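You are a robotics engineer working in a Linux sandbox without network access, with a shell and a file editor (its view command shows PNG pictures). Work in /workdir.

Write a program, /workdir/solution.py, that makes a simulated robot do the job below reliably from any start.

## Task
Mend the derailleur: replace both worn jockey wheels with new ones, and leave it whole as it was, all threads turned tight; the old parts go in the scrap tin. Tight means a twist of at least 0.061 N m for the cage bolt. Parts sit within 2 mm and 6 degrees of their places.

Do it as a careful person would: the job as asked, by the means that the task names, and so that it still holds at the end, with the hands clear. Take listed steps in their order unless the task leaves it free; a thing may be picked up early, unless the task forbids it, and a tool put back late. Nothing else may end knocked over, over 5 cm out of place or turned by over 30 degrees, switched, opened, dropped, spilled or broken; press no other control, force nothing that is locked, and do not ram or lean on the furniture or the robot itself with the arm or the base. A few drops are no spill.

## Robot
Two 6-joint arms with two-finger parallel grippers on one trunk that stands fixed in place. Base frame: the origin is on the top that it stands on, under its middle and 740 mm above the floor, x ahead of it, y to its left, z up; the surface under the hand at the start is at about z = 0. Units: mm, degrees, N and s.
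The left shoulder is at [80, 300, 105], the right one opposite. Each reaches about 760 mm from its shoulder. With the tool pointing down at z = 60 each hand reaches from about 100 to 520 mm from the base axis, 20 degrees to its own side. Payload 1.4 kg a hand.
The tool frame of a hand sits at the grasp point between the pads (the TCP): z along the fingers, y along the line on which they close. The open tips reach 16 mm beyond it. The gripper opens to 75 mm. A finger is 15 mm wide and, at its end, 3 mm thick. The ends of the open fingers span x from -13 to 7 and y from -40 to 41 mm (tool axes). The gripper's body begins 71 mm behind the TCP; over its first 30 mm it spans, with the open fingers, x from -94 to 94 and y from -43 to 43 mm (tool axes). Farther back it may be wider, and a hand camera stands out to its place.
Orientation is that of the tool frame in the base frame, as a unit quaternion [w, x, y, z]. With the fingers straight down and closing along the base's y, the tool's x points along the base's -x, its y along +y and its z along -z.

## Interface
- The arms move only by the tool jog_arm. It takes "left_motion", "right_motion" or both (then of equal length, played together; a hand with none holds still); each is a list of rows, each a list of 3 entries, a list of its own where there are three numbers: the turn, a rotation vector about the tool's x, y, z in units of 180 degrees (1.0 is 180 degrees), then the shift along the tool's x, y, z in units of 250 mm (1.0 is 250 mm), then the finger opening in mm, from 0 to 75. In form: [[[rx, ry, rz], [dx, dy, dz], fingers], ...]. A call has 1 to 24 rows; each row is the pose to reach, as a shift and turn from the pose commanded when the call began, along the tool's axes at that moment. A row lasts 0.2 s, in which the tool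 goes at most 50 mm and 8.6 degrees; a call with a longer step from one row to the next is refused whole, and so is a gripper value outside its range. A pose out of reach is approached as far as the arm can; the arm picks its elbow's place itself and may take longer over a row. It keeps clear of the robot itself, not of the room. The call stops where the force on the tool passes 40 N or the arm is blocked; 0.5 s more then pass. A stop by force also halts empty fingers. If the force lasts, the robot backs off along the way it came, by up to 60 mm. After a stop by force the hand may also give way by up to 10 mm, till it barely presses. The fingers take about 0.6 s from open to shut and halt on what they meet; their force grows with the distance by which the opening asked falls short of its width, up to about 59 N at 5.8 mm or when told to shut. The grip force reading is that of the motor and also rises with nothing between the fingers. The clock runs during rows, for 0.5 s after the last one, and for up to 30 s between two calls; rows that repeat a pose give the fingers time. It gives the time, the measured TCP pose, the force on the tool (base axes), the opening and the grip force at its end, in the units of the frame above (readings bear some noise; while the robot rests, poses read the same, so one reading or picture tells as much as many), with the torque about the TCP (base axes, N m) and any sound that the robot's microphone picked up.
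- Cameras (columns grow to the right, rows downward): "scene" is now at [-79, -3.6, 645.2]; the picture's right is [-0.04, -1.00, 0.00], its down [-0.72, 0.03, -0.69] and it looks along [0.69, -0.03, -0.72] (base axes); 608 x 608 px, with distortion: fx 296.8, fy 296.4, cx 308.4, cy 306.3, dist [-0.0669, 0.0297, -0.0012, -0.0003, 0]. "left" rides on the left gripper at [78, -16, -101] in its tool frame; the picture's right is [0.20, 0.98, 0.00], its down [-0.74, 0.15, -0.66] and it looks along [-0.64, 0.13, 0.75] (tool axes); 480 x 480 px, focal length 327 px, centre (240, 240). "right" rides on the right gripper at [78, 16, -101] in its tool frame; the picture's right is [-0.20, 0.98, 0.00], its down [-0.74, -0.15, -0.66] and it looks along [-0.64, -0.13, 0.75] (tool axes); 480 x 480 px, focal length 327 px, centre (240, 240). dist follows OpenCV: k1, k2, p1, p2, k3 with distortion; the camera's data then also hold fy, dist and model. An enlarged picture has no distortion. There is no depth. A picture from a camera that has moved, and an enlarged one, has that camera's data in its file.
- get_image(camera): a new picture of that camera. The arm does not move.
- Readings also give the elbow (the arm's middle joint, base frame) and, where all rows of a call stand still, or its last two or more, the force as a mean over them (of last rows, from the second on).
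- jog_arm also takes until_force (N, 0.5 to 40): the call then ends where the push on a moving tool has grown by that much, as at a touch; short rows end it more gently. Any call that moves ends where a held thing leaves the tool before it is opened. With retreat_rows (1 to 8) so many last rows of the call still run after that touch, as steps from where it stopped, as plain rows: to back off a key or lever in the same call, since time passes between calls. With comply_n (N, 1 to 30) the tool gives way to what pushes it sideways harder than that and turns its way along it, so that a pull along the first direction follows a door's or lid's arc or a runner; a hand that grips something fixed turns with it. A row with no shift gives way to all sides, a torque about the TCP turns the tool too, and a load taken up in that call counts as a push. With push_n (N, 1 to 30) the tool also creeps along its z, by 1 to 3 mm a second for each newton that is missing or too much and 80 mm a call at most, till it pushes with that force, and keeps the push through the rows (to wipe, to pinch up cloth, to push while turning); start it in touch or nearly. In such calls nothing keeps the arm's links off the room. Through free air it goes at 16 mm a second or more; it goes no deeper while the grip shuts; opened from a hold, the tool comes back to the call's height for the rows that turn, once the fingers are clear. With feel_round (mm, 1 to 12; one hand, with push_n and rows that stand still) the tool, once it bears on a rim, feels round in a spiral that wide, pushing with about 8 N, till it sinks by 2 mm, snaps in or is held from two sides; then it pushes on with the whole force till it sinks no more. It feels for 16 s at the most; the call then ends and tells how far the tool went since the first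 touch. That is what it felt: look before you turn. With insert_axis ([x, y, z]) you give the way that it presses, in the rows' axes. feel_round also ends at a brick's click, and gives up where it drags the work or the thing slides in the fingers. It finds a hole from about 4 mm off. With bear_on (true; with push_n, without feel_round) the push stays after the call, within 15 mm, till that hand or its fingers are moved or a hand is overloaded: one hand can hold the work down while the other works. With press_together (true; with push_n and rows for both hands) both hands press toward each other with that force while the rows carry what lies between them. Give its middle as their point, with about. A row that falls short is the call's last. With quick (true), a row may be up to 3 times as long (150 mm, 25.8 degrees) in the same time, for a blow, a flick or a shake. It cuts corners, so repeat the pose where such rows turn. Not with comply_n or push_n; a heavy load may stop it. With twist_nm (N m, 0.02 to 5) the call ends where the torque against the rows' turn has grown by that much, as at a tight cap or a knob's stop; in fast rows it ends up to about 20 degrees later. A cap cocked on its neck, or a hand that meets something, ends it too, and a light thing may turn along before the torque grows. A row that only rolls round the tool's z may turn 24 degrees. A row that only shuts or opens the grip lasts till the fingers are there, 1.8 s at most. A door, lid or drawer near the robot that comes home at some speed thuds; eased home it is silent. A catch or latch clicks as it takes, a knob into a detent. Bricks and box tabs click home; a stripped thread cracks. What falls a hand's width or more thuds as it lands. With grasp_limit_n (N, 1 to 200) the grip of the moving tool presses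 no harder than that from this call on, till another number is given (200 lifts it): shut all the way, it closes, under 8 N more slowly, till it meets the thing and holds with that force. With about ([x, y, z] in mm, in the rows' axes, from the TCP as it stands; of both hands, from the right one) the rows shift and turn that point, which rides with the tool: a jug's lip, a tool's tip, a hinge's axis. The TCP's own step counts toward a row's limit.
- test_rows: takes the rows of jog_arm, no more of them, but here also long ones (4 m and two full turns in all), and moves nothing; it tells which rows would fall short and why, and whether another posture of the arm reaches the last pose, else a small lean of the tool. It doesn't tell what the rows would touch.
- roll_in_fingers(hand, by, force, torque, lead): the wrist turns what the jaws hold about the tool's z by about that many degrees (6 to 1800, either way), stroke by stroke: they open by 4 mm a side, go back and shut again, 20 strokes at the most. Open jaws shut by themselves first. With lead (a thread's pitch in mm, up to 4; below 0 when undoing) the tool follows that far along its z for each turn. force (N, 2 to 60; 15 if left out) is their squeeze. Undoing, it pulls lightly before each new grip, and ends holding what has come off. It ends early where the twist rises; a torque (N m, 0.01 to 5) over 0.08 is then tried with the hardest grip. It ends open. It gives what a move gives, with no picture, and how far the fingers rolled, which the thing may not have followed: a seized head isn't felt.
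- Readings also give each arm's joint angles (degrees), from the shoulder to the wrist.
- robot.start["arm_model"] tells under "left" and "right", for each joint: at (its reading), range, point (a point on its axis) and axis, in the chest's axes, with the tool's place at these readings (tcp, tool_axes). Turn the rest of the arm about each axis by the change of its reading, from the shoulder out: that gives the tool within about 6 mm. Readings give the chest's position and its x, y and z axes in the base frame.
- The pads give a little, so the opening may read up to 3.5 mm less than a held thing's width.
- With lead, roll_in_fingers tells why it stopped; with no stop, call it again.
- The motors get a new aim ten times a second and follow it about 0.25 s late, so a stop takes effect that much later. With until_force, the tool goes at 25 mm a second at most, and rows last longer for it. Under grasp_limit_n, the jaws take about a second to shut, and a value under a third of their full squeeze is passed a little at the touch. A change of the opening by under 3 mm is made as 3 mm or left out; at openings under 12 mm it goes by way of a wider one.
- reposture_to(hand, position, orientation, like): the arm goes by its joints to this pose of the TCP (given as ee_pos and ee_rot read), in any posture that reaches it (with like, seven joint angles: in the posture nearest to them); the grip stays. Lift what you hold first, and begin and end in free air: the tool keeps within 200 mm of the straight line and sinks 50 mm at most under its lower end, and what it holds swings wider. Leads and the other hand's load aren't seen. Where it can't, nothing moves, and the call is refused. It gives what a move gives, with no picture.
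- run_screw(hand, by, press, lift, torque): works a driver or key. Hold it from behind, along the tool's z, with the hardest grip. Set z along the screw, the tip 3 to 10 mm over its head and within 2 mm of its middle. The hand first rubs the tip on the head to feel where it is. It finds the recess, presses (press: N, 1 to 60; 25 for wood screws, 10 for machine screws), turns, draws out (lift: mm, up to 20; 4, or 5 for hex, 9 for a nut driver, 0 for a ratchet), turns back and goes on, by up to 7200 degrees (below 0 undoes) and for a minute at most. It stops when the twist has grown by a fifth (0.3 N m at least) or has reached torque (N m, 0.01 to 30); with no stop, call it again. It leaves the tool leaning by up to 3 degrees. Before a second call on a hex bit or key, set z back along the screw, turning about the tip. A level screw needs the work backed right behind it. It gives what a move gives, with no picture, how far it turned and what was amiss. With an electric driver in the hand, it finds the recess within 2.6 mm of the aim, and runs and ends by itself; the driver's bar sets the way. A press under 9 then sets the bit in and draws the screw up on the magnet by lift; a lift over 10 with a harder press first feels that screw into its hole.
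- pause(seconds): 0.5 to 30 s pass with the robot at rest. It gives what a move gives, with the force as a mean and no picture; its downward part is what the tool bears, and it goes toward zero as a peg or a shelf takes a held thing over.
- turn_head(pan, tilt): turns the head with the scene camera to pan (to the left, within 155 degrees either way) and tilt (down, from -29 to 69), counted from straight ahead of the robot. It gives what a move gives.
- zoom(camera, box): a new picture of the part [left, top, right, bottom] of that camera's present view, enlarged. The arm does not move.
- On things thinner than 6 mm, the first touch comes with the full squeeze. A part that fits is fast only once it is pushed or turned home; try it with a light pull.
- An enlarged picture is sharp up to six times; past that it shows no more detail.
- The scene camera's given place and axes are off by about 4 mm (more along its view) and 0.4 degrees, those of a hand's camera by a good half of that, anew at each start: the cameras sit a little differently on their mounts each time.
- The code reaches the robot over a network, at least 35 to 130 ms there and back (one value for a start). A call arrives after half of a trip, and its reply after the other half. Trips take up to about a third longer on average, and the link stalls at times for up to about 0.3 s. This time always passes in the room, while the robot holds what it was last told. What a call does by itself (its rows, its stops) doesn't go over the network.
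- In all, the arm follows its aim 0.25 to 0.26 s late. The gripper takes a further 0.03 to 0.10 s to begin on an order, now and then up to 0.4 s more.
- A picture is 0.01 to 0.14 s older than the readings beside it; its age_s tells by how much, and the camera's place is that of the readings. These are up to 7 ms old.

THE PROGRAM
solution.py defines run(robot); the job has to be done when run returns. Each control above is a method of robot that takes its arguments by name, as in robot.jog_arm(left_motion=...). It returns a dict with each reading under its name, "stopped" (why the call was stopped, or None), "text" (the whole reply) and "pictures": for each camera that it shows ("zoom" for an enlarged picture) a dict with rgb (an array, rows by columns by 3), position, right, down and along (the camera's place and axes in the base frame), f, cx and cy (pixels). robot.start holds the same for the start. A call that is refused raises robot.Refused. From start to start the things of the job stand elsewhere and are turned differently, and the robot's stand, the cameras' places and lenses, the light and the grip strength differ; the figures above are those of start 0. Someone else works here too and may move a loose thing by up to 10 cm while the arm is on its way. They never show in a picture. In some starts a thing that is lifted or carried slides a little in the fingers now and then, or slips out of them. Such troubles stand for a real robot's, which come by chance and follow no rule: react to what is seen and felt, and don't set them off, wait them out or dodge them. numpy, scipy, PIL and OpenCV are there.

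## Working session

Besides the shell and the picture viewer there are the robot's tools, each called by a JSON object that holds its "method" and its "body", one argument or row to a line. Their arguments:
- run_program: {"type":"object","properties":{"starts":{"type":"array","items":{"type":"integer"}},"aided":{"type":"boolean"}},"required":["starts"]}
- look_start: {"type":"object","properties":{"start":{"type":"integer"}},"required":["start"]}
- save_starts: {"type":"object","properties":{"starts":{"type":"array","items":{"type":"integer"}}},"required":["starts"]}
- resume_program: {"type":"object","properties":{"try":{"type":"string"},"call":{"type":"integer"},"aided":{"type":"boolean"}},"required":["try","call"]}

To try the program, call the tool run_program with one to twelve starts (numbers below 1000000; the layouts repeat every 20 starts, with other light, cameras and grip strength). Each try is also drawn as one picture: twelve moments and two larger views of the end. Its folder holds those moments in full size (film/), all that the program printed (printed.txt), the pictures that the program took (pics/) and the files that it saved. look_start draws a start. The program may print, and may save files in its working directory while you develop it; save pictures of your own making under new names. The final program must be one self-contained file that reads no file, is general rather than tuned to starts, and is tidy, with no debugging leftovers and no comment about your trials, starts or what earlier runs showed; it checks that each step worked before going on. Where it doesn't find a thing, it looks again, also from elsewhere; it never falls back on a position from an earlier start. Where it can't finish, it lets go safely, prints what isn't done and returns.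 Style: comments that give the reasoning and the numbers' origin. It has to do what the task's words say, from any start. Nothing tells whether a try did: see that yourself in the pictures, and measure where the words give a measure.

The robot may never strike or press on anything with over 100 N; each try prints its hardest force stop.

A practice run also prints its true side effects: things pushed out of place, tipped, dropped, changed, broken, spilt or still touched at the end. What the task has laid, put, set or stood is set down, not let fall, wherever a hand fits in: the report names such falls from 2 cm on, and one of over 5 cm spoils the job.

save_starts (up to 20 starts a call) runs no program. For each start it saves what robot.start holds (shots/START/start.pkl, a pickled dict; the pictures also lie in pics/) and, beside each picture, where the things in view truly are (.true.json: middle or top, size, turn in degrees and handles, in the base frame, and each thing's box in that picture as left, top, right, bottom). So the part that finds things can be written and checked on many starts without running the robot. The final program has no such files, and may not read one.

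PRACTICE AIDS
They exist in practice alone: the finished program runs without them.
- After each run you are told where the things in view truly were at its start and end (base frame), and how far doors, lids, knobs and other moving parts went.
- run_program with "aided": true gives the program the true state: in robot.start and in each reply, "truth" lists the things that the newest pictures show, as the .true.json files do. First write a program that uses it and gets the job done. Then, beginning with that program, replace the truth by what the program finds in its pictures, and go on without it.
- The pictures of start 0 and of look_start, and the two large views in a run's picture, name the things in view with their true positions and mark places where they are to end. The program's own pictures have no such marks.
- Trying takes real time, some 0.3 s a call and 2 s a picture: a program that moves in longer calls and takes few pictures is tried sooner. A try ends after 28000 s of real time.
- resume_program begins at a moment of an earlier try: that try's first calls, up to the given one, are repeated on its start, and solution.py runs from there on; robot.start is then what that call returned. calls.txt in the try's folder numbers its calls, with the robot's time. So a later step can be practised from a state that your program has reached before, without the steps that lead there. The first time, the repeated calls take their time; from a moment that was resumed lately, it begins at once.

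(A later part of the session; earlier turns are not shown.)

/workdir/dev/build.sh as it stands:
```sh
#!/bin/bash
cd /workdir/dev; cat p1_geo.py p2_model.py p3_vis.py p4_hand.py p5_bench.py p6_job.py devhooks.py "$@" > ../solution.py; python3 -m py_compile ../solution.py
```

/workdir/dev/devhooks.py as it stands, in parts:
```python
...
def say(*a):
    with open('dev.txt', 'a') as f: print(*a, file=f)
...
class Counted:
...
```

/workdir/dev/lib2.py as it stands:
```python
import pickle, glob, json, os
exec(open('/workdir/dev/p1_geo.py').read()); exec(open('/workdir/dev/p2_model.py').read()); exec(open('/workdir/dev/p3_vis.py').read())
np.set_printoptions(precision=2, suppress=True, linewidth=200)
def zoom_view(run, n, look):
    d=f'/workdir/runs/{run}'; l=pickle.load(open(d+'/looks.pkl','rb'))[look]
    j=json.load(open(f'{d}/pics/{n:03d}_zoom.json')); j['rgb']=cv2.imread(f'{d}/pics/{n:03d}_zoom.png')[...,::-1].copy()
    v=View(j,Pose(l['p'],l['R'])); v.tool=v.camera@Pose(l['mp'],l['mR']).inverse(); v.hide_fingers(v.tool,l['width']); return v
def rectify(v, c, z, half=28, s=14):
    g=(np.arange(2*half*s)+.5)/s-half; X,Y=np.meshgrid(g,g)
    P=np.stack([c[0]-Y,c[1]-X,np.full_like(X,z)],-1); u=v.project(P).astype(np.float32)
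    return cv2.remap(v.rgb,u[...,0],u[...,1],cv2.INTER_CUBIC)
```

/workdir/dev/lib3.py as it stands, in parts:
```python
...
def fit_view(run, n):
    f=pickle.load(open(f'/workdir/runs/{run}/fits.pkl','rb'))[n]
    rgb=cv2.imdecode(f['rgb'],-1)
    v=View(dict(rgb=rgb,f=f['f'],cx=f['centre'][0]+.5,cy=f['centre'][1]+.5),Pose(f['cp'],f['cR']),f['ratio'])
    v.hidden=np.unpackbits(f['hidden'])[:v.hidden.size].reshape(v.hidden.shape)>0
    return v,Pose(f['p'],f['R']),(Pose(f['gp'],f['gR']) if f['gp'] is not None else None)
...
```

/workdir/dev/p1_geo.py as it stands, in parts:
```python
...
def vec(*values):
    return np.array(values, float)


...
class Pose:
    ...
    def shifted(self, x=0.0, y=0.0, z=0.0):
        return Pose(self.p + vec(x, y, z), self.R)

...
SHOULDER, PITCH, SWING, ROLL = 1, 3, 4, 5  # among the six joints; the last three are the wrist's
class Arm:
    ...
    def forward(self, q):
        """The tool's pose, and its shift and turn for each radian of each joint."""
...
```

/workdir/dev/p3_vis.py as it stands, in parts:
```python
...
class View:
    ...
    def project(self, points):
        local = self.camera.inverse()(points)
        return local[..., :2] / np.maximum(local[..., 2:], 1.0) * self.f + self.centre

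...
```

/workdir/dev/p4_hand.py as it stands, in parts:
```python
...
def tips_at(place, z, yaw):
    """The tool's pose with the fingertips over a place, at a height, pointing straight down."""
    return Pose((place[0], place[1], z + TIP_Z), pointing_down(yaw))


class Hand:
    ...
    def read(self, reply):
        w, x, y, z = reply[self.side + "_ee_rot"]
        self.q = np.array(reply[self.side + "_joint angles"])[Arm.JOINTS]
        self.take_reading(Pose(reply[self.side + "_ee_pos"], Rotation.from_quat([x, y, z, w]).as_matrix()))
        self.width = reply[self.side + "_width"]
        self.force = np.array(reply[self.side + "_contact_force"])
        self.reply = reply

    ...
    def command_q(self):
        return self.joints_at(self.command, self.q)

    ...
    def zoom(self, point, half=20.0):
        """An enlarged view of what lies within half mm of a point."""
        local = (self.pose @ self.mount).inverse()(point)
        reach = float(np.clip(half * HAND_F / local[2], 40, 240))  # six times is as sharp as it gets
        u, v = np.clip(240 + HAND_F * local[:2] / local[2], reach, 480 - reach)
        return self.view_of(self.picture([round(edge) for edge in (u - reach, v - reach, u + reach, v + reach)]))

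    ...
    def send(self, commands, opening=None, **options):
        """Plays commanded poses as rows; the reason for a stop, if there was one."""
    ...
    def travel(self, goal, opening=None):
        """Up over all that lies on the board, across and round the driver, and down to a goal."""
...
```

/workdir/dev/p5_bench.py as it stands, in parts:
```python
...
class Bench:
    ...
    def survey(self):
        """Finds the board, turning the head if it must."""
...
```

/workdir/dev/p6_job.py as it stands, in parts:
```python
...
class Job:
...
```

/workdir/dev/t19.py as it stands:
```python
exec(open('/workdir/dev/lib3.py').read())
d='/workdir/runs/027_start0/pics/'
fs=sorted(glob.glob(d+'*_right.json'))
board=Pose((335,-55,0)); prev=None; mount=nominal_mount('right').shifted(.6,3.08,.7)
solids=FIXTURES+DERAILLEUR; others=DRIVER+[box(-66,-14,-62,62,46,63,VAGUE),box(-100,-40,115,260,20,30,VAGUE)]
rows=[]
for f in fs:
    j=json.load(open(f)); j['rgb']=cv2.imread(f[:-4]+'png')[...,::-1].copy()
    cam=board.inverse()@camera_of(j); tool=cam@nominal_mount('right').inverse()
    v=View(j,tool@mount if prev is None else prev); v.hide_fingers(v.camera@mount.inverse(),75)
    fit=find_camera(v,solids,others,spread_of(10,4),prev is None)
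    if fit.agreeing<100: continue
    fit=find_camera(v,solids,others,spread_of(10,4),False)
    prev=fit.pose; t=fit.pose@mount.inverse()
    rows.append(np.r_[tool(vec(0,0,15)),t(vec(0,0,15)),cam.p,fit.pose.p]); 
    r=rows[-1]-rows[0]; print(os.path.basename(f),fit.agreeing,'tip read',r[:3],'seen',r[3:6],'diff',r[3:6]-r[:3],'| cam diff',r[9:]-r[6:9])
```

```bash
cd /workdir/dev; ls ../runs/027_start0/pics | head -50; sed -i 's/^for f in fs:/for f in fs[1:]:/; s/    if fit.agreeing<100: continue/    if fit.agreeing<100: print(f,fit.agreeing,fit.share); continue/' t19.py; python3 t19.py
```

```text
000_left.json
000_left.png
000_right.json
000_right.png
000_scene.json
000_scene.png
001_zoom.json
001_zoom.png
010_right.json
010_right.png
013_right.json
013_right.png
015_right.json
015_right.png
018_right.json
018_right.png
021_right.json
021_right.png
023_right.json
023_right.png
026_right.json
026_right.png
029_right.json
029_right.png
031_right.json
031_right.png
034_right.json
034_right.png
037_right.json
037_right.png
039_right.json
039_right.png
042_right.json
042_right.png
045_right.json
045_right.png
047_right.json
047_right.png
010_right.json 217 tip read [0. 0. 0.] seen [0. 0. 0.] diff [0. 0. 0.] | cam diff [0. 0. 0.]
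013_right.json 222 tip read [-1.09  0.47 -0.22] seen [-1.39  0.76  0.1 ] diff [-0.3   0.29  0.32] | cam diff [-0.29  0.1   0.28]
015_right.json 216 tip read [-0.   -0.82 -0.03] seen [-0.52 -0.39  0.01] diff [-0.52  0.43  0.04] | cam diff [-0.53  0.08 -0.09]
018_right.json 220 tip read [-1.01  0.02  0.32] seen [-1.3   0.28  0.76] diff [-0.29  0.25  0.44] | cam diff [-0.2   0.14  0.45]
021_right.json 205 tip read [ 0.49 -1.45  0.64] seen [-0.16 -1.09  0.44] diff [-0.66  0.36 -0.2 ] | cam diff [-0.67 -0.14 -0.38]
023_right.json 211 tip read [-0.44 -0.66  0.64] seen [-0.98 -0.06  0.44] diff [-0.54  0.6  -0.21] | cam diff [-0.53  0.15 -0.34]
026_right.json 207 tip read [ 0.15 -1.29  0.56] seen [ 0.2  -1.4   0.64] diff [ 0.05 -0.11  0.07] | cam diff [-0.01 -0.23 -0.02]
029_right.json 216 tip read [-0.3  -0.32  0.55] seen [-0.71 -0.11  0.8 ] diff [-0.41  0.21  0.25] | cam diff [-0.38  0.22  0.26]
031_right.json 211 tip read [ 0.7  -1.81  1.23] seen [ 0.08 -1.58  1.45] diff [-0.62  0.22  0.22] | cam diff [-0.6  -0.15  0.08]
034_right.json 215 tip read [-0.07 -1.44  1.49] seen [-0.81 -0.65  1.68] diff [-0.74  0.79  0.19] | cam diff [-0.74  0.52  0.09]
037_right.json 217 tip read [ 1.09 -2.65  1.45] seen [ 0.34 -1.94  1.98] diff [-0.75  0.71  0.53] | cam diff [-0.55  0.47  0.52]
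039_right.json 214 tip read [ 0.69 -2.95  1.45] seen [ 0.07 -2.14  1.87] diff [-0.61  0.81  0.42] | cam diff [-0.46  0.57  0.39]
042_right.json 225 tip read [ 2.69 -5.05  1.63] seen [ 1.65 -3.99  2.57] diff [-1.04  1.06  0.95] | cam diff [-0.65  1.01  1.08]
045_right.json 228 tip read [ 2.4  -4.59  1.22] seen [ 1.45 -3.71  2.6 ] diff [-0.95  0.89  1.39] | cam diff [-0.59  0.94  1.55]
047_right.json 220 tip read [ 3.41 -6.33  1.64] seen [ 2.61 -5.51  2.3 ] diff [-0.8   0.82  0.66] | cam diff [-0.44  0.69  0.75]
```

```bash
cd /workdir/dev; cat > e18.py <<'EOF'
def run(robot):
    robot = Counted(robot); D = []
    try:
        job = Job(robot); B = job.bench; B.survey(); H = job.hands[0]
        H.travel(tips_at((-60, -60), 90, 40)); c0 = H.command; q0 = H.command_q(); r0 = H.reading
        def log(tag):
            D.append((tag, H.q.copy(), H.command_q(), H.reading.p, H.command.p))
            say(tag, 'cmd', H.command.p - c0.p, 'read', H.reading.p - r0.p, 'q-c', H.q - H.command_q())
        for k in range(24):
            c = H.arm.forward(q0 + np.eye(6)[SWING] * (0.7 if k % 2 else -0.7))[0]; H.send([c, c, c, c0]); log('swing')
        for k in range(12):
            c = c0.shifted(x=0.02 * (k % 2)); H.send([c] * 2); log('tiny')
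        for k in range(12):
            c = c0.shifted(z=1.0 * (k % 2)); H.send([c] * 2); log('z1')
        for x in [*np.arange(0, 6, .5), *np.arange(6, -4, -.5)]:
            H.send([c0.shifted(y=x)] * 2); log('stair')
    finally: pickle.dump(D, open('D.pkl', 'wb'))
EOF
./build.sh e18.py
```

```text
(no output)
```

{"method": "run_program", "body": {
  "starts": [0],
  "aided": true
}}

```text
start 0: the program ran to its end; ended at 95 s after 82 calls; force stops 0; side effects: none; picture: runs/028_start0/film.png
truly, at the start (base frame, mm): red jockey wheel middle [265.0, 90.0, 25.0], turned -90.0 degrees; red jockey wheel middle [265.0, 175.0, 25.0], turned -90.0 degrees; silver cage plate middle [295.0, -55.0, 56.0], turned -90.0 degrees; worn jockey wheel middle [295.0, -19.0, 50.0], turned -90.0 degrees; worn jockey wheel middle [295.0, -91.0, 50.0], turned -90.0 degrees; scrap tin top [380.0, -270.0, 13.0], turned -90.0 degrees; scrap tin middle [380.0, -270.0, 22.0], turned -90.0 degrees; yellow hex driver middle [420.0, -165.0, 71.0], turned -90.0 degrees; derailleur job board middle [335.0, -55.0, 25.0], turned -90.0 degrees; long-cage derailleur middle [349.0, -30.0, 32.0], turned -90.0 degrees; derailleur leaflet middle [594.0, -30.0, 133.0], turned -91.0 degrees
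truly, at the end (base frame, mm): red jockey wheel middle [265.0, 90.0, 25.0], turned -90.0 degrees; red jockey wheel middle [265.0, 175.0, 25.0], turned -90.0 degrees; silver cage plate middle [295.0, -55.0, 56.0], turned -90.0 degrees; cage bolt middle [295.0, -91.0, 57.0], turned -90.0 degrees; worn jockey wheel middle [295.0, -19.0, 50.0], turned -90.0 degrees; worn jockey wheel middle [295.0, -91.0, 50.0], turned -90.0 degrees; scrap tin top [380.0, -270.0, 13.0], turned -90.0 degrees; derailleur job board middle [335.0, -55.0, 25.0], turned -90.0 degrees; yellow hex driver middle [420.0, -165.0, 71.0], turned -90.0 degrees; long-cage derailleur middle [349.0, -30.0, 32.0], turned -90.0 degrees; scrap tin middle [380.0, -270.0, 22.0], turned -90.0 degrees; derailleur leaflet middle [594.0, -30.0, 133.0], turned -91.0 degrees
```

```bash
cd /workdir; cat runs/028*/dev.txt | cut -c1-200
```

```text
  fit 0 board 605 0.76 [323.24 -61.69  -3.95] yaw 0.1 tilt 0.6 moved [0. 0. 0.] [0. 0. 0.]
swing cmd [0. 0. 0.] read [-0.5 -0.5  0.3] q-c [-0.1   0.2  -0.    0.22 -0.2   0.12]
swing cmd [0. 0. 0.] read [ 0.2 -1.9  0.4] q-c [-0.11  0.16  0.02  0.29  0.27 -0.  ]
swing cmd [0. 0. 0.] read [-0.5 -1.1  0.5] q-c [-0.17  0.11  0.06  0.25 -0.2  -0.06]
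swing cmd [0. 0. 0.] read [ 0.4 -1.9  0.5] q-c [-0.2   0.16 -0.    0.27  0.16 -0.08]
swing cmd [0. 0. 0.] read [-0.3 -0.9  0.5] q-c [-0.21  0.13  0.02  0.22 -0.3  -0.2 ]
swing cmd [0. 0. 0.] read [ 0.9 -1.9  0.7] q-c [-0.27  0.1  -0.    0.19  0.1  -0.27]
swing cmd [0. 0. 0.] read [ 0.2 -1.   1.1] q-c [-0.31  0.05 -0.05  0.22 -0.37 -0.31]
swing cmd [0. 0. 0.] read [ 0.5 -1.7  0.9] q-c [-0.1  -0.    0.06  0.16  0.25 -0.24]
swing cmd [0. 0. 0.] read [-0.4 -0.2  0.8] q-c [-0.08  0.11 -0.04  0.19 -0.26 -0.07]
swing cmd [0. 0. 0.] read [ 0.5 -1.8  0.8] q-c [-0.25  0.14 -0.06  0.3   0.06 -0.14]
swing cmd [0. 0. 0.] read [-0.2 -0.8  0.9] q-c [-0.26  0.11 -0.06  0.27 -0.41 -0.26]
swing cmd [0. 0. 0.] read [ 0.4 -1.2  1. ] q-c [-0.04  0.15 -0.13  0.3   0.21 -0.18]
swing cmd [0. 0. 0.] read [ 0.6 -0.8  0.8] q-c [-0.2   0.13 -0.08  0.15 -0.11 -0.2 ]
swing cmd [0. 0. 0.] read [ 1.5 -0.9  0.7] q-c [-0.3   0.16 -0.12  0.04 -0.07 -0.3 ]
swing cmd [0. 0. 0.] read [ 1.5 -0.3  0.8] q-c [-0.33  0.17 -0.16 -0.   -0.29 -0.33]
swing cmd [0. 0. 0.] read [ 1.4 -1.2  0.8] q-c [-0.12  0.12 -0.08  0.07  0.29 -0.26]
swing cmd [0. 0. 0.] read [ 1.1 -0.8  0.6] q-c [-0.35  0.14 -0.06  0.03 -0.33 -0.5 ]
swing cmd [0. 0. 0.] read [ 1.2 -1.3  0.5] q-c [-0.23  0.1   0.01  0.02  0.04 -0.48]
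swing cmd [0. 0. 0.] read [ 1.  -1.1  0.5] q-c [-0.35  0.12 -0.    0.04 -0.22 -0.34]
swing cmd [0. 0. 0.] read [ 1.4 -1.6  0.5] q-c [-0.25  0.13 -0.01  0.06  0.14 -0.39]
swing cmd [0. 0. 0.] read [ 0.5 -1.5  0.8] q-c [-0.36  0.07  0.    0.19 -0.26 -0.36]
swing cmd [0. 0. 0.] read [ 1.2 -1.7  0.6] q-c [-0.3   0.04  0.06  0.03  0.04 -0.44]
swing cmd [0. 0. 0.] read [ 0.3 -1.3  0.6] q-c [-0.29  0.07  0.05  0.14 -0.26 -0.43]
swing cmd [0. 0. 0.] read [ 0.5 -1.8  0.6] q-c [-0.19  0.05  0.08  0.15  0.1  -0.33]
tiny cmd [0. 0. 0.] read [ 0.5 -1.8  0.6] q-c [-0.19  0.05  0.08  0.15  0.1  -0.33]
tiny cmd [0.02 0.   0.  ] read [ 0.4 -1.8  0.6] q-c [-0.18  0.03  0.1   0.15  0.1  -0.32]
tiny cmd [0. 0. 0.] read [ 0.4 -1.8  0.6] q-c [-0.18  0.03  0.09  0.15  0.1  -0.32]
tiny cmd [0.02 0.   0.  ] read [ 0.4 -1.8  0.6] q-c [-0.18  0.03  0.1   0.15  0.1  -0.32]
tiny cmd [0. 0. 0.] read [ 0.4 -1.8  0.6] q-c [-0.18  0.03  0.09  0.15  0.1  -0.32]
tiny cmd [0.02 0.   0.  ] read [ 0.5 -1.7  0.5] q-c [-0.18  0.06  0.08  0.13  0.1  -0.32]
tiny cmd [0. 0. 0.] read [ 0.5 -1.7  0.5] q-c [-0.18  0.06  0.08  0.13  0.1  -0.32]
tiny cmd [0.02 0.   0.  ] read [ 0.5 -1.7  0.5] q-c [-0.18  0.06  0.08  0.13  0.1  -0.32]
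tiny cmd [0. 0. 0.] read [ 0.5 -1.7  0.5] q-c [-0.18  0.06  0.08  0.13  0.1  -0.32]
tiny cmd [0.02 0.   0.  ] read [ 0.5 -1.7  0.5] q-c [-0.18  0.06  0.08  0.13  0.1  -0.32]
tiny cmd [0. 0. 0.] read [ 0.4 -1.7  0.5] q-c [-0.17  0.05  0.1   0.13  0.1  -0.31]
tiny cmd [0.02 0.   0.  ] read [ 0.4 -1.7  0.5] q-c [-0.16  0.05  0.1   0.13  0.1  -0.3 ]
z1 cmd [0. 0. 0.] read [ 0.4 -1.7  0.5] q-c [-0.17  0.05  0.1   0.13  0.1  -0.31]
z1 cmd [0. 0. 1.] read [ 0.5 -2.   0.6] q-c [-0.22  0.04  0.32 -0.07  0.1  -0.36]
z1 cmd [0. 0. 0.] read [ 0.6 -1.9  0.6] q-c [-0.22  0.05  0.07  0.15  0.1  -0.36]
z1 cmd [0. 0. 1.] read [ 0.6 -2.1  0.6] q-c [-0.24  0.04  0.31 -0.07  0.1  -0.39]
z1 cmd [0. 0. 0.] read [ 0.4 -1.7  0.6] q-c [-0.17  0.05  0.08  0.15  0.1  -0.31]
z1 cmd [0. 0. 1.] read [ 0.4 -1.9  0.7] q-c [-0.19  0.03  0.3  -0.05  0.1  -0.33]
z1 cmd [0. 0. 0.] read [ 0.4 -1.6  0.6] q-c [-0.15  0.06  0.06  0.16  0.1  -0.29]
z1 cmd [0. 0. 1.] read [ 0.3 -1.4  0.8] q-c [-0.11  0.09  0.21 -0.02  0.1  -0.25]
z1 cmd [0. 0. 0.] read [ 0.6 -1.4  0.8] q-c [-0.13  0.02  0.04  0.11  0.14 -0.27]
z1 cmd [0. 0. 1.] read [ 0.5 -1.3  0.9] q-c [-0.09  0.03  0.23 -0.09  0.14 -0.33]
z1 cmd [0. 0. 0.] read [ 0.5 -1.3  0.9] q-c [-0.09  0.02  0.03  0.13  0.14 -0.33]
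z1 cmd [0. 0. 1.] read [ 0.6 -1.3  0.9] q-c [-0.1   0.05  0.21 -0.09  0.14 -0.35]
stair cmd [0. 0. 0.] read [ 0.7 -1.5  0.9] q-c [-0.21 -0.02  0.06  0.09  0.04 -0.35]
stair cmd [0.  0.5 0. ] read [ 0.8 -1.6  0.8] q-c [-0.3  -0.09  0.16  0.06  0.04 -0.45]
stair cmd [0. 1. 0.] read [ 0.7 -1.4  0.9] q-c [-0.33 -0.15  0.21  0.07  0.04 -0.48]
stair cmd [0.  1.5 0. ] read [ 0.2 -1.2  0.9] q-c [-0.3  -0.27  0.35  0.05  0.03 -0.55]
stair cmd [0. 2. 0.] read [ 0.2 -0.8  0.9] q-c [-0.31 -0.29  0.37  0.05  0.03 -0.56]
stair cmd [0.  2.5 0. ] read [-0.3 -0.3  0.6] q-c [-0.25 -0.36  0.53 -0.04  0.03 -0.5 ]
stair cmd [0. 3. 0.] read [-0.5  0.1  0.7] q-c [-0.29 -0.45  0.6  -0.06 -0.07 -0.54]
stair cmd [0.  3.5 0. ] read [-0.4  0.1  0.7] q-c [-0.37 -0.51  0.67 -0.07 -0.07 -0.62]
stair cmd [0. 4. 0.] read [-0.8  0.9  1.1] q-c [-0.28 -0.54  0.61  0.01 -0.07 -0.53]
stair cmd [0.  4.5 0. ] read [-0.6  1.2  1.2] q-c [-0.34 -0.53  0.59  0.04 -0.07 -0.59]
stair cmd [0. 5. 0.] read [-1.2  1.8  1.2] q-c [-0.25 -0.62  0.68  0.02 -0.07 -0.5 ]
stair cmd [0.  5.5 0. ] read [-0.8  2.1  1.3] q-c [-0.3  -0.68  0.72 -0.06 -0.03 -0.55]
stair cmd [0. 6. 0.] read [-0.8  2.2  1.3] q-c [-0.35 -0.74  0.79 -0.07 -0.03 -0.6 ]
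stair cmd [0.  5.5 0. ] read [-0.8  2.2  1.3] q-c [-0.29 -0.67  0.7  -0.05 -0.03 -0.54]
stair cmd [0. 5. 0.] read [-0.7  2.1  1.4] q-c [-0.25 -0.59  0.59 -0.02 -0.03 -0.5 ]
stair cmd [0.  4.5 0. ] read [-0.7  2.2  1.4] q-c [-0.16 -0.51  0.49 -0.   -0.03 -0.41]
stair cmd [0. 4. 0.] read [-0.8  2.   1.6] q-c [-0.11 -0.48  0.42  0.05 -0.03 -0.36]
stair cmd [0.  3.5 0. ] read [-0.7  2.   1.6] q-c [-0.06 -0.39  0.31  0.07 -0.03 -0.31]
stair cmd [0. 3. 0.] read [-0.4  1.7  1.7] q-c [-0.08 -0.32  0.2   0.1  -0.03 -0.22]
stair cmd [0.  2.5 0. ] read [-0.3  1.7  1.7] q-c [-0.03 -0.23  0.1   0.12 -0.03 -0.17]
stair cmd [0. 2. 0.] read [0.  1.5 1.7] q-c [-0.04 -0.14 -0.01  0.13 -0.03 -0.04]
stair cmd [0.  1.5 0. ] read [0.1 1.2 1.8] q-c [-0.03 -0.1  -0.08  0.16 -0.03 -0.02]
stair cmd [0. 1. 0.] read [0.1 1.2 1.8] q-c [ 0.04 -0.03 -0.17  0.17 -0.03  0.05]
stair cmd [0.  0.5 0. ] read [0.1 0.5 1.4] q-c [ 0.01 -0.05 -0.05  0.08 -0.03  0.02]
stair cmd [0. 0. 0.] read [ 0.7 -0.1  1.5] q-c [-0.04  0.17 -0.3   0.26  0.03 -0.03]
stair cmd [ 0.  -0.5  0. ] read [ 0.8 -0.8  1. ] q-c [-0.08  0.17 -0.18  0.14  0.03 -0.07]
stair cmd [ 0. -1.  0.] read [ 0.2 -1.4  0.6] q-c [ 0.02  0.2  -0.1   0.18  0.1   0.02]
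stair cmd [ 0.  -1.5  0. ] read [ 0.3 -1.4  0.6] q-c [ 0.07  0.29 -0.2   0.19  0.1   0.08]
stair cmd [ 0. -2.  0.] read [ 0.3 -1.4  0.6] q-c [ 0.14  0.36 -0.29  0.21  0.1   0.15]
stair cmd [ 0.  -2.5  0. ] read [ 1.  -2.6  0.8] q-c [-0.04  0.37 -0.34  0.25  0.1  -0.03]
stair cmd [ 0. -3.  0.] read [ 1.1 -3.1  0.4] q-c [-0.05  0.39 -0.28  0.17  0.1  -0.04]
stair cmd [ 0.  -3.5  0. ] read [ 1.  -3.2  0.4] q-c [ 0.02  0.43 -0.33  0.17  0.1   0.02]
```

```bash
cd /workdir/dev; ls ../runs/025_start0/pics | tail -4; cat > t20.py <<'EOF'
exec(open('/workdir/dev/lib3.py').read())
ims=[]
for run,n in (('025_start0',0),('023_start0',3),('023_start0',7)):
    v,p,g=fit_view(run,n)
    c=v.project(g.p+vec(0,0,6)); x0,y0=(c-90).astype(int)
    im=cv2.resize(v.rgb[y0:y0+180,x0:x0+180],None,fx=4,fy=4,interpolation=cv2.INTER_CUBIC) if v.f<1500 else cv2.resize(v.rgb[max(0,y0-30):y0+210,x0-30:x0+210],(720,720),interpolation=cv2.INTER_CUBIC)
    print(v.f, v.rgb.shape, g.p, g.tilt, v.camera.p-g.p)
    ims.append(im)
f=sorted(glob.glob('/workdir/runs/025_start0/pics/*zoom.png'))[-1]
ims.append(cv2.resize(cv2.imread(f)[...,::-1],(720,720),interpolation=cv2.INTER_CUBIC))
cv2.imwrite('/workdir/pics/a.png',np.vstack([np.hstack(ims[:2]),np.hstack(ims[2:])])[...,::-1])
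EOF
python3 t20.py
```

```text
792_right.json
792_right.png
795_zoom.json
795_zoom.png
1964.5 (480, 480, 3) [-39.54 -37.92  69.16] 0.48219848328273573 [ 39.25 -70.   124.32]
1964.5 (480, 480, 3) [ -93.48 -101.85   41.93] 0.3016922761961967 [-73.38 -33.8  124.25]
1964.5 (480, 480, 3) [ -93.25 -129.8    41.26] 0.3544873795113981 [-68.2  -21.21 129.72]
```

View /workdir/pics/a.png

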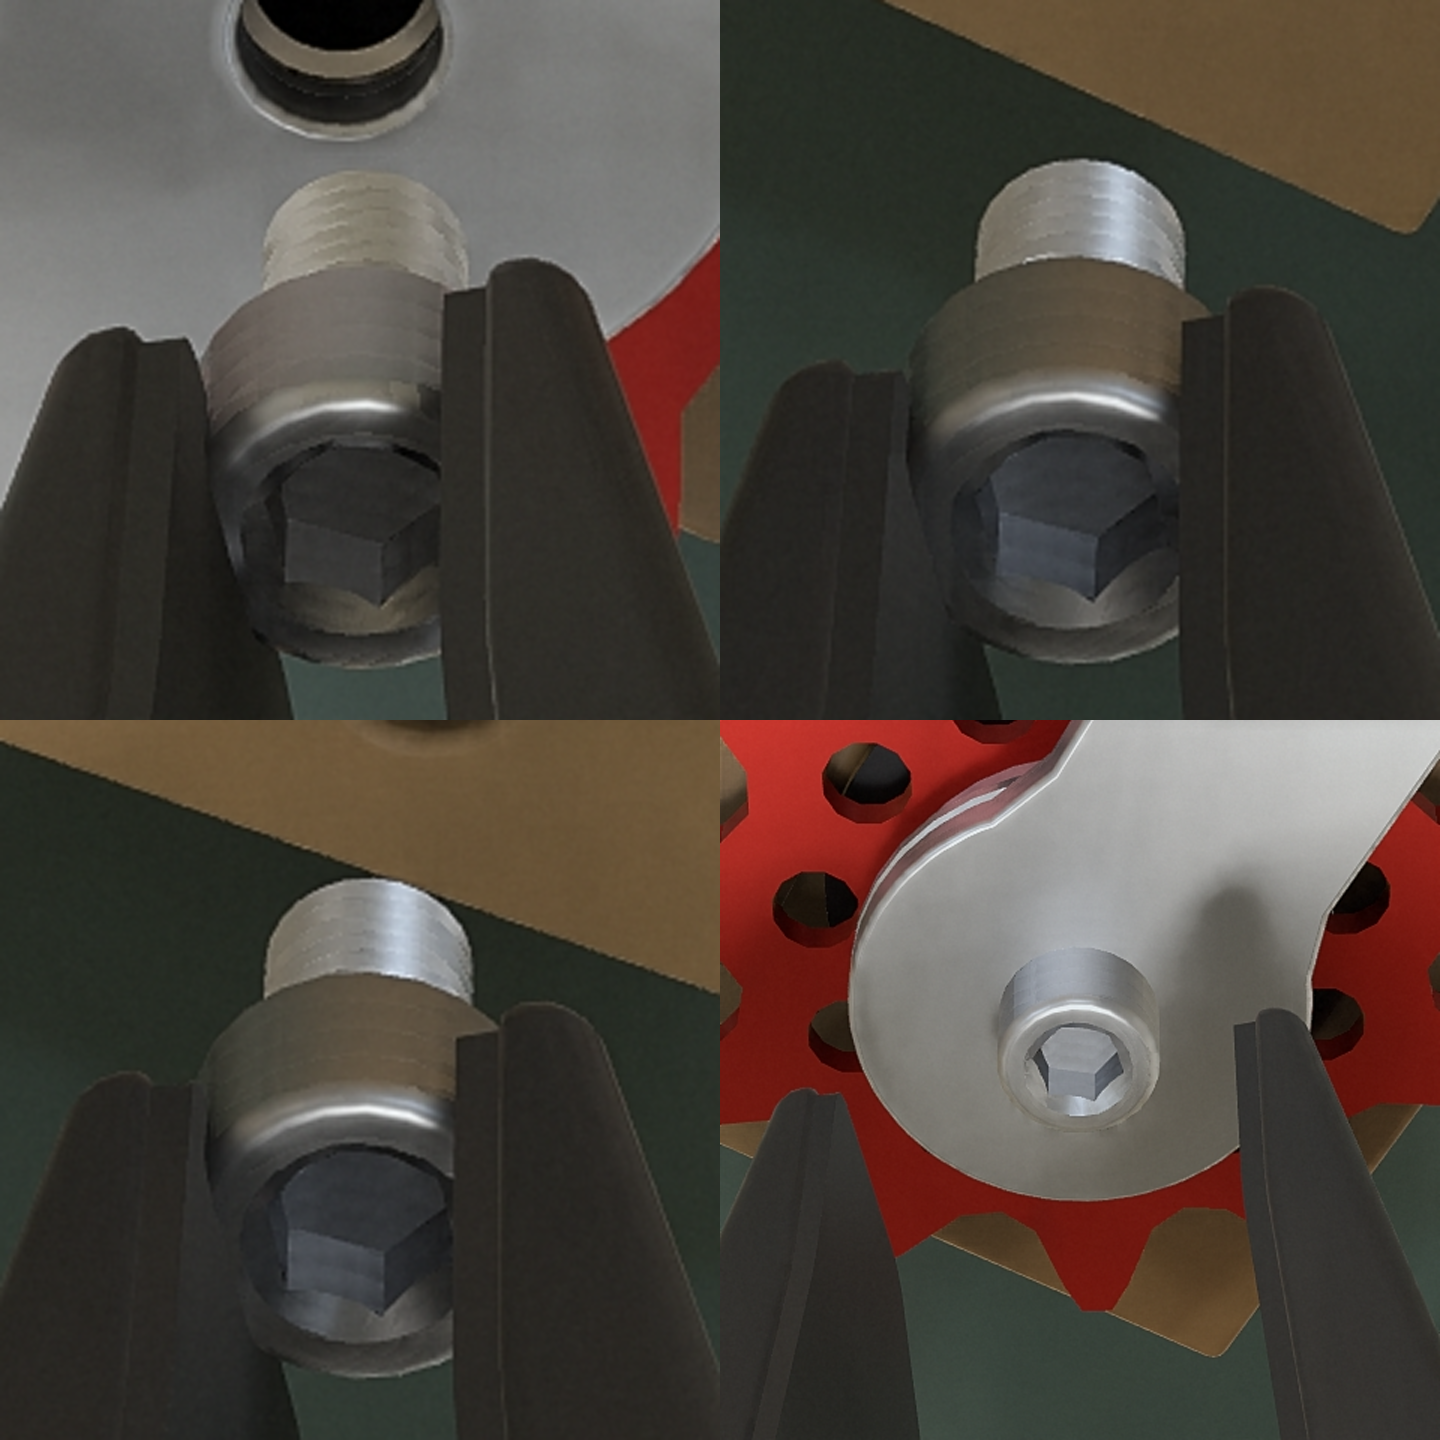

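```bash
cd /workdir/dev; ls -la; wc -l p*.py; cat build.sh; cat p1_geo.py
```

```text
total 113524
drwxr-xr-x 2 agent agent     4096 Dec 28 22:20 .
drwxr-xr-x 8 agent agent     4096 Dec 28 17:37 ..
-rw-r--r-- 1 agent agent 22234309 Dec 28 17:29 ba.pkl
-rw-r--r-- 1 agent agent     1899 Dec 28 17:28 ba.py
-rw-r--r-- 1 agent agent     1264 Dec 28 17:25 bp.py
-rwxr-xr-x 1 agent agent      170 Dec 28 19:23 build.sh
-rw-r--r-- 1 agent agent     4938 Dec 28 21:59 devhooks.py
-rw-r--r-- 1 agent agent      694 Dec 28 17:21 e1.py
-rw-r--r-- 1 agent agent     2059 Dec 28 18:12 e10.py
-rw-r--r-- 1 agent agent      489 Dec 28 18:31 e10a.py
-rw-r--r-- 1 agent agent     1845 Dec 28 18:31 e11.py
-rw-r--r-- 1 agent agent     2242 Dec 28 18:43 e12.py
-rw-r--r-- 1 agent agent      439 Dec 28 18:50 e12a.py
-rw-r--r-- 1 agent agent     2453 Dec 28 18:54 e13.py
-rw-r--r-- 1 agent agent      570 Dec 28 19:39 e14.py
-rw-r--r-- 1 agent agent      845 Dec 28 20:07 e15.py
-rw-r--r-- 1 agent agent      659 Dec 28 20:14 e16.py
-rw-r--r-- 1 agent agent     1806 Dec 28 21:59 e17.py
-rw-r--r-- 1 agent agent      956 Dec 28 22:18 e18.py
-rw-r--r-- 1 agent agent      869 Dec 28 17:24 e2.py
-rw-r--r-- 1 agent agent      398 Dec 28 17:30 e3.py
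-rw-r--r-- 1 agent agent      629 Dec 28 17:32 e4.py
-rw-r--r-- 1 agent agent     1086 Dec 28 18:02 e5.py
-rw-r--r-- 1 agent agent      947 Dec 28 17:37 e5b.py
-rw-r--r-- 1 agent agent     1284 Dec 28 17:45 e6.py
-rw-r--r-- 1 agent agent     1143 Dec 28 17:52 e7.py
-rw-r--r-- 1 agent agent     1369 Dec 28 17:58 e8.py
-rw-r--r-- 1 agent agent     1305 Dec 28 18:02 e9.py
-rw-r--r-- 1 agent agent     7001 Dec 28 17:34 fing.pkl
-rw-r--r-- 1 agent agent     4982 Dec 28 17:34 fing.py
-rw-r--r-- 1 agent agent     2161 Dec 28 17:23 kin.py
-rw-r--r-- 1 agent agent     1777 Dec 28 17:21 lib0.py
-rw-r--r-- 1 agent agent     3749 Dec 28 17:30 lib1.py
-rw-r--r-- 1 agent agent      831 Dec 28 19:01 lib2.py
-rw-r--r-- 1 agent agent     1330 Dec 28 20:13 lib3.py
-rw-r--r-- 1 agent agent      541 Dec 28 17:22 mont.py
-rw-r--r-- 1 agent agent     9990 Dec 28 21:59 p1_geo.py
-rw-r--r-- 1 agent agent     7213 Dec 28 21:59 p2_model.py
-rw-r--r-- 1 agent agent    16021 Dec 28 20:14 p3_vis.py
-rw-r--r-- 1 agent agent    19307 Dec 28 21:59 p4_hand.py
-rw-r--r-- 1 agent agent     3586 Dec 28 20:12 p5_bench.py
-rw-r--r-- 1 agent agent    14481 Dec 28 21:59 p6_job.py
-rw-r--r-- 1 agent agent     1113 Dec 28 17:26 t0.py
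-rw-r--r-- 1 agent agent 22224943 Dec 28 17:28 t1.pkl
-rw-r--r-- 1 agent agent      913 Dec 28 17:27 t1.py
-rw-r--r-- 1 agent agent      712 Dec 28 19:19 t10.py
-rw-r--r-- 1 agent agent      614 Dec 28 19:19 t11.py
-rw-r--r-- 1 agent agent      750 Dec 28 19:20 t12.py
-rw-r--r-- 1 agent agent      270 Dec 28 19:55 t13.py
-rw-r--r-- 1 agent agent      478 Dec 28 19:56 t14.py
-rw-r--r-- 1 agent agent     1675 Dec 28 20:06 t15.py
-rw-r--r-- 1 agent agent      641 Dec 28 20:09 t16.py
-rw-r--r-- 1 agent agent     1858 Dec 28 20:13 t17.py
-rw-r--r-- 1 agent agent      374 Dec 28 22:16 t18.py
-rw-r--r-- 1 agent agent     1044 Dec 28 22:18 t19.py
-rw-r--r-- 1 agent agent     1155 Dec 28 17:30 t2.py
-rw-r--r-- 1 agent agent      727 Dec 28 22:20 t20.py
-rw-r--r-- 1 agent agent 71450079 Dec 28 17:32 t3.pkl
-rw-r--r-- 1 agent agent      926 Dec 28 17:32 t3.py
-rw-r--r-- 1 agent agent      734 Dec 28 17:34 t4.py
-rw-r--r-- 1 agent agent     3110 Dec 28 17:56 t5.py
-rw-r--r-- 1 agent agent     1514 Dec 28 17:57 t6.py
-rw-r--r-- 1 agent agent     1352 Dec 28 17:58 t7.py
-rw-r--r-- 1 agent agent      797 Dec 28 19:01 t8.py
-rw-r--r-- 1 agent agent     1143 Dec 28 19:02 t9.py
-rw-r--r-- 1 agent agent    10734 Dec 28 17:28 vis0.py
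  235 p1_geo.py
  133 p2_model.py
  285 p3_vis.py
  360 p4_hand.py
   77 p5_bench.py
  303 p6_job.py
 1393 total
#!/bin/bash
cd /workdir/dev; cat p1_geo.py p2_model.py p3_vis.py p4_hand.py p5_bench.py p6_job.py devhooks.py "$@" > ../solution.py; python3 -m py_compile ../solution.py
from dataclasses import dataclass

import cv2
import numpy as np
from scipy.linalg import block_diag
from scipy.spatial.transform import Rotation

# ----------------------------------------------------------------------------------------------
# Geometry.  Lengths are in mm.  "Board frame": origin under the job board's middle, on the table
# top; x runs along the board's short side away from the robot, y to the left, z up.
# ----------------------------------------------------------------------------------------------


def vec(*values):
    return np.array(values, float)


def norm(v):
    return float(np.linalg.norm(v))


def turn(rotvec):
    """Rotation matrix of a rotation vector in radians."""
    return cv2.Rodrigues(np.asarray(rotvec, float))[0]


def turn_of(matrix):
    """Rotation vector in radians of a rotation matrix."""
    return Rotation.from_matrix(matrix).as_rotvec()


def about_z(degrees):
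    return turn(vec(0, 0, np.radians(degrees)))


def wrap(angle, period=360.0):
    return (angle + period / 2) % period - period / 2


def pointing_down(yaw):
    """Tool axes with the fingers straight down.  At yaw 0 the camera is on the robot's side."""
    return about_z(yaw) @ np.diag([-1.0, 1.0, -1.0])


def spread_of(shift, degrees):
    """Covariance of a pose from the spreads of its shift and its turn (a number or one for each axis)."""
    return np.diag(np.r_[np.ones(3) * shift, np.ones(3) * np.radians(degrees)] ** 2)


class Pose:
    """A rigid transform: the place p and the axes R of one frame in another."""

    def __init__(self, p=(0, 0, 0), R=np.eye(3)):
        self.p, self.R = np.array(p, float), np.array(R, float)

    def __matmul__(self, other):
        return Pose(self.p + self.R @ other.p, self.R @ other.R)

    def __call__(self, points):
        return np.asarray(points, float) @ self.R.T + self.p

    def inverse(self):
        return Pose(-self.R.T @ self.p, self.R.T)

    def shifted(self, x=0.0, y=0.0, z=0.0):
        return Pose(self.p + vec(x, y, z), self.R)

    def stepped(self, step):
        """Shifted by step[:3] and turned by step[3:] about its own place, in the outer axes."""
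        return Pose(self.p + step[:3], turn(step[3:]) @ self.R)

    def step_to(self, other):
        return np.r_[other.p - self.p, turn_of(other.R @ self.R.T)]

    @property
    def yaw(self):
        """Heading of the y axis, which is the same for a part and for a tool pointing down."""
        return float(np.degrees(np.arctan2(-self.R[0, 1], self.R[1, 1])))

    @property
    def tilt(self):
        return float(np.degrees(np.arccos(min(1.0, abs(self.R[2, 2])))))


SHOULDER, PITCH, SWING, ROLL = 1, 3, 4, 5  # among the six joints; the last three are the wrist's


class Arm:
    """Kinematics of one arm from the robot's own description; angles in degrees."""

    JOINTS = [0, 1, 3, 4, 5, 6]  # entry 2 of the description has no axis and no range

    def __init__(self, start, side):
        model, chest = start["arm_model"][side], np.array(start["chest position"])
        self.at = np.array(model["at"])[self.JOINTS]
        self.range = np.array(model["range"])[self.JOINTS]
        self.points = np.array(model["point"])[self.JOINTS] + chest
        axes = np.array(model["axis"])[self.JOINTS]
        self.axes = axes / np.linalg.norm(axes, axis=1)[:, None]
        self.tool = Pose(model["tcp"] + chest, turn(turn_of(np.array(model["tool_axes"]).T)))

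    def forward(self, q):
        """The tool's pose, and its shift and turn for each radian of each joint."""
        R, shift, axes, points = np.eye(3), np.zeros(3), [], []
        for axis, point, angle in zip(self.axes, self.points, np.radians(q - self.at)):
            axes.append(R @ axis)
            points.append(R @ point + shift)
            R = R @ turn(axis * angle)
            shift = points[-1] - R @ point
        pose, axes = Pose(shift, R) @ self.tool, np.array(axes)
        return pose, np.vstack([np.cross(axes, pose.p - np.array(points)).T, axes.T])

    def inverse(self, goal, seed):
        """Joint angles for a pose, whatever their ranges; None beyond the arm's length."""
        q, weight = seed.copy(), vec(1, 1, 1, 200, 200, 200)  # 200 mm: the wrist's length
        for _ in range(40):
            pose, jacobian = self.forward(q)
            error, jacobian = pose.step_to(goal) * weight, jacobian * weight[:, None]
            if norm(error) < 0.01:
                return q
            step = np.degrees(np.linalg.solve(jacobian.T @ jacobian + 10 * np.eye(6), jacobian.T @ error))
            q += step * min(1.0, 25 / np.abs(step).max())
        return None

    def bearing(self, point):
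        """Heading in degrees from the arm's first axis to a point."""
        return float(np.degrees(np.arctan2(*(point[:2] - self.points[0, :2])[::-1])))

    def aimed_at(self, pose):
        """Rough joint angles for a pose with the fingers down, to start the search from."""
        bearing = self.bearing(pose.p)
        return vec(bearing * self.axes[0, 2], 20, 85, 70, 90, wrap(pose.yaw - bearing) * np.sign(self.axes[5, 2]))

    def margin(self, q):
        """Degrees left to the nearest end of a joint's range."""
        return float(np.minimum(q - self.range[:, 0], self.range[:, 1] - q).min())


# What a surface is made of.  VAGUE things hide others but their own outline is not trusted;
# ANY stands for a background that is not known.
MAT, WOOD, DARK, STEEL, GREY, RED, VAGUE, ANY = range(8)


class Solid:
    """A convex prism along its frame's z, with points on its edges for the cameras to find.

    circle (x, y, radius) marks it as a cylinder; holes are such circles, drilled through it.
    """

    def __init__(self, outline, z0, z1, stuff, spacing=None, circle=None, holes=(), pose=Pose()):
        self.outline, self.z0, self.z1, self.stuff = np.array(outline, float), z0, z1, stuff
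        self.spacing, self.circle, self.holes, self.pose = spacing, circle, holes, pose
        sides = np.roll(self.outline, -1, 0) - self.outline
        out = np.c_[sides[:, 1], -sides[:, 0]] / np.linalg.norm(sides, axis=1)[:, None]
        self.normals = np.vstack([np.c_[out, np.zeros(len(out))], [[0, 0, 1], [0, 0, -1]]]) @ pose.R.T
        self.offsets = np.r_[(out * self.outline).sum(1), z1, -z0] + self.normals @ pose.p

    def at(self, pose):
        return Solid(self.outline, self.z0, self.z1, self.stuff, self.spacing, self.circle, self.holes, pose @ self.pose)

    def edges(self, eye):
        """Points on the edges, and the edges' directions there."""
        points, ways = [np.zeros((0, 3))], [np.zeros((0, 3))]
        levels = [] if self.spacing is None else {self.z0, self.z1}

        def line(a, b):
            count = int(norm(b - a) / self.spacing)
            points.append(a + np.outer((np.arange(count) + 0.8) / (count + 0.6), b - a))
            ways.append(np.tile((b - a) / (norm(b - a) + 1e-9), (count, 1)))

        def rim(x, y, radius, z):
            out = ring(0, 0, 1, int(2 * np.pi * radius / self.spacing))
            points.append(np.c_[(x, y) + radius * out, np.full(len(out), z)])
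            ways.append(np.c_[-out[:, 1], out[:, 0], np.zeros(len(out))])

        for z in levels:
            for circle in [*self.holes, self.circle] if self.circle else self.holes:
                rim(*circle, z)
            for a, b in [] if self.circle else zip(self.outline, np.roll(self.outline, -1, 0)):
                line(np.r_[a, z], np.r_[b, z])
        if levels:
            feet = self.outline
            if self.circle:  # a cylinder's flanks are the two lines where the sight grazes it
                sight = self.pose.inverse()(eye)[:2] - self.circle[:2]
                angles = np.arctan2(sight[1], sight[0]) + vec(-1, 1) * np.arccos(min(1.0, self.circle[2] / norm(sight)))
                feet = self.circle[:2] + self.circle[2] * np.c_[np.cos(angles), np.sin(angles)]
            for foot in feet:
                line(np.r_[foot, self.z0], np.r_[foot, self.z1])
        return self.pose(np.vstack(points)), np.vstack(ways) @ self.pose.R.T

    def hit(self, eye, rays):
        """How far each ray goes till it meets the solid; infinite where it passes."""
        slope = rays @ self.normals.T
        slope[slope == 0] = 1e-12
        crossing = (self.offsets - self.normals @ eye) / slope
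        enter, leave = np.where(slope < 0, crossing, -np.inf).max(1), np.where(slope > 0, crossing, np.inf).min(1)
        meets = (enter > 0) & (enter <= leave + 1e-6)
        if self.holes:
            holes = np.array(self.holes)
            ends = self.pose.inverse()(eye + rays * np.array([enter, leave])[..., None])
            meets &= ~(np.linalg.norm(ends[:, :, None, :2] - holes[:, :2], axis=3) < holes[:, 2]).all(0).any(1)
        return np.where(meets, enter, np.inf)

    def clearance(self, points):
        """About how far the nearest of the points is outside of the solid."""
        return float((points @ self.normals.T - self.offsets).max(1).min())


def ring(x, y, radius, count):
    angles = np.arange(count) * 2 * np.pi / count
    return np.c_[x + radius * np.cos(angles), y + radius * np.sin(angles)]


def box(x0, x1, y0, y1, z0, z1, stuff, spacing=None):
    return Solid([(x0, y0), (x1, y0), (x1, y1), (x0, y1)], z0, z1, stuff, spacing)


def cylinder(x, y, radius, z0, z1, stuff, spacing=None, holes=()):
    # 20 sides, 0.6 % larger so that they straddle the circle.
    return Solid(ring(x, y, 1.006 * radius, 20), z0, z1, stuff, spacing, (x, y, radius), holes)


def first_hit(solids, eye, rays, beyond):
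    """For each ray: how far it goes, and what it meets."""
    reaches = np.array([np.full(len(rays), 1e9)] + [solid.hit(eye, rays) for solid in solids])
    return reaches.min(0), np.array([beyond] + [solid.stuff for solid in solids])[reaches.argmin(0)]


def placed(solids, pose):
    return [solid.at(pose) for solid in solids]



def room_between(points, solids):
    return min(solid.clearance(points) for solid in solids)
```

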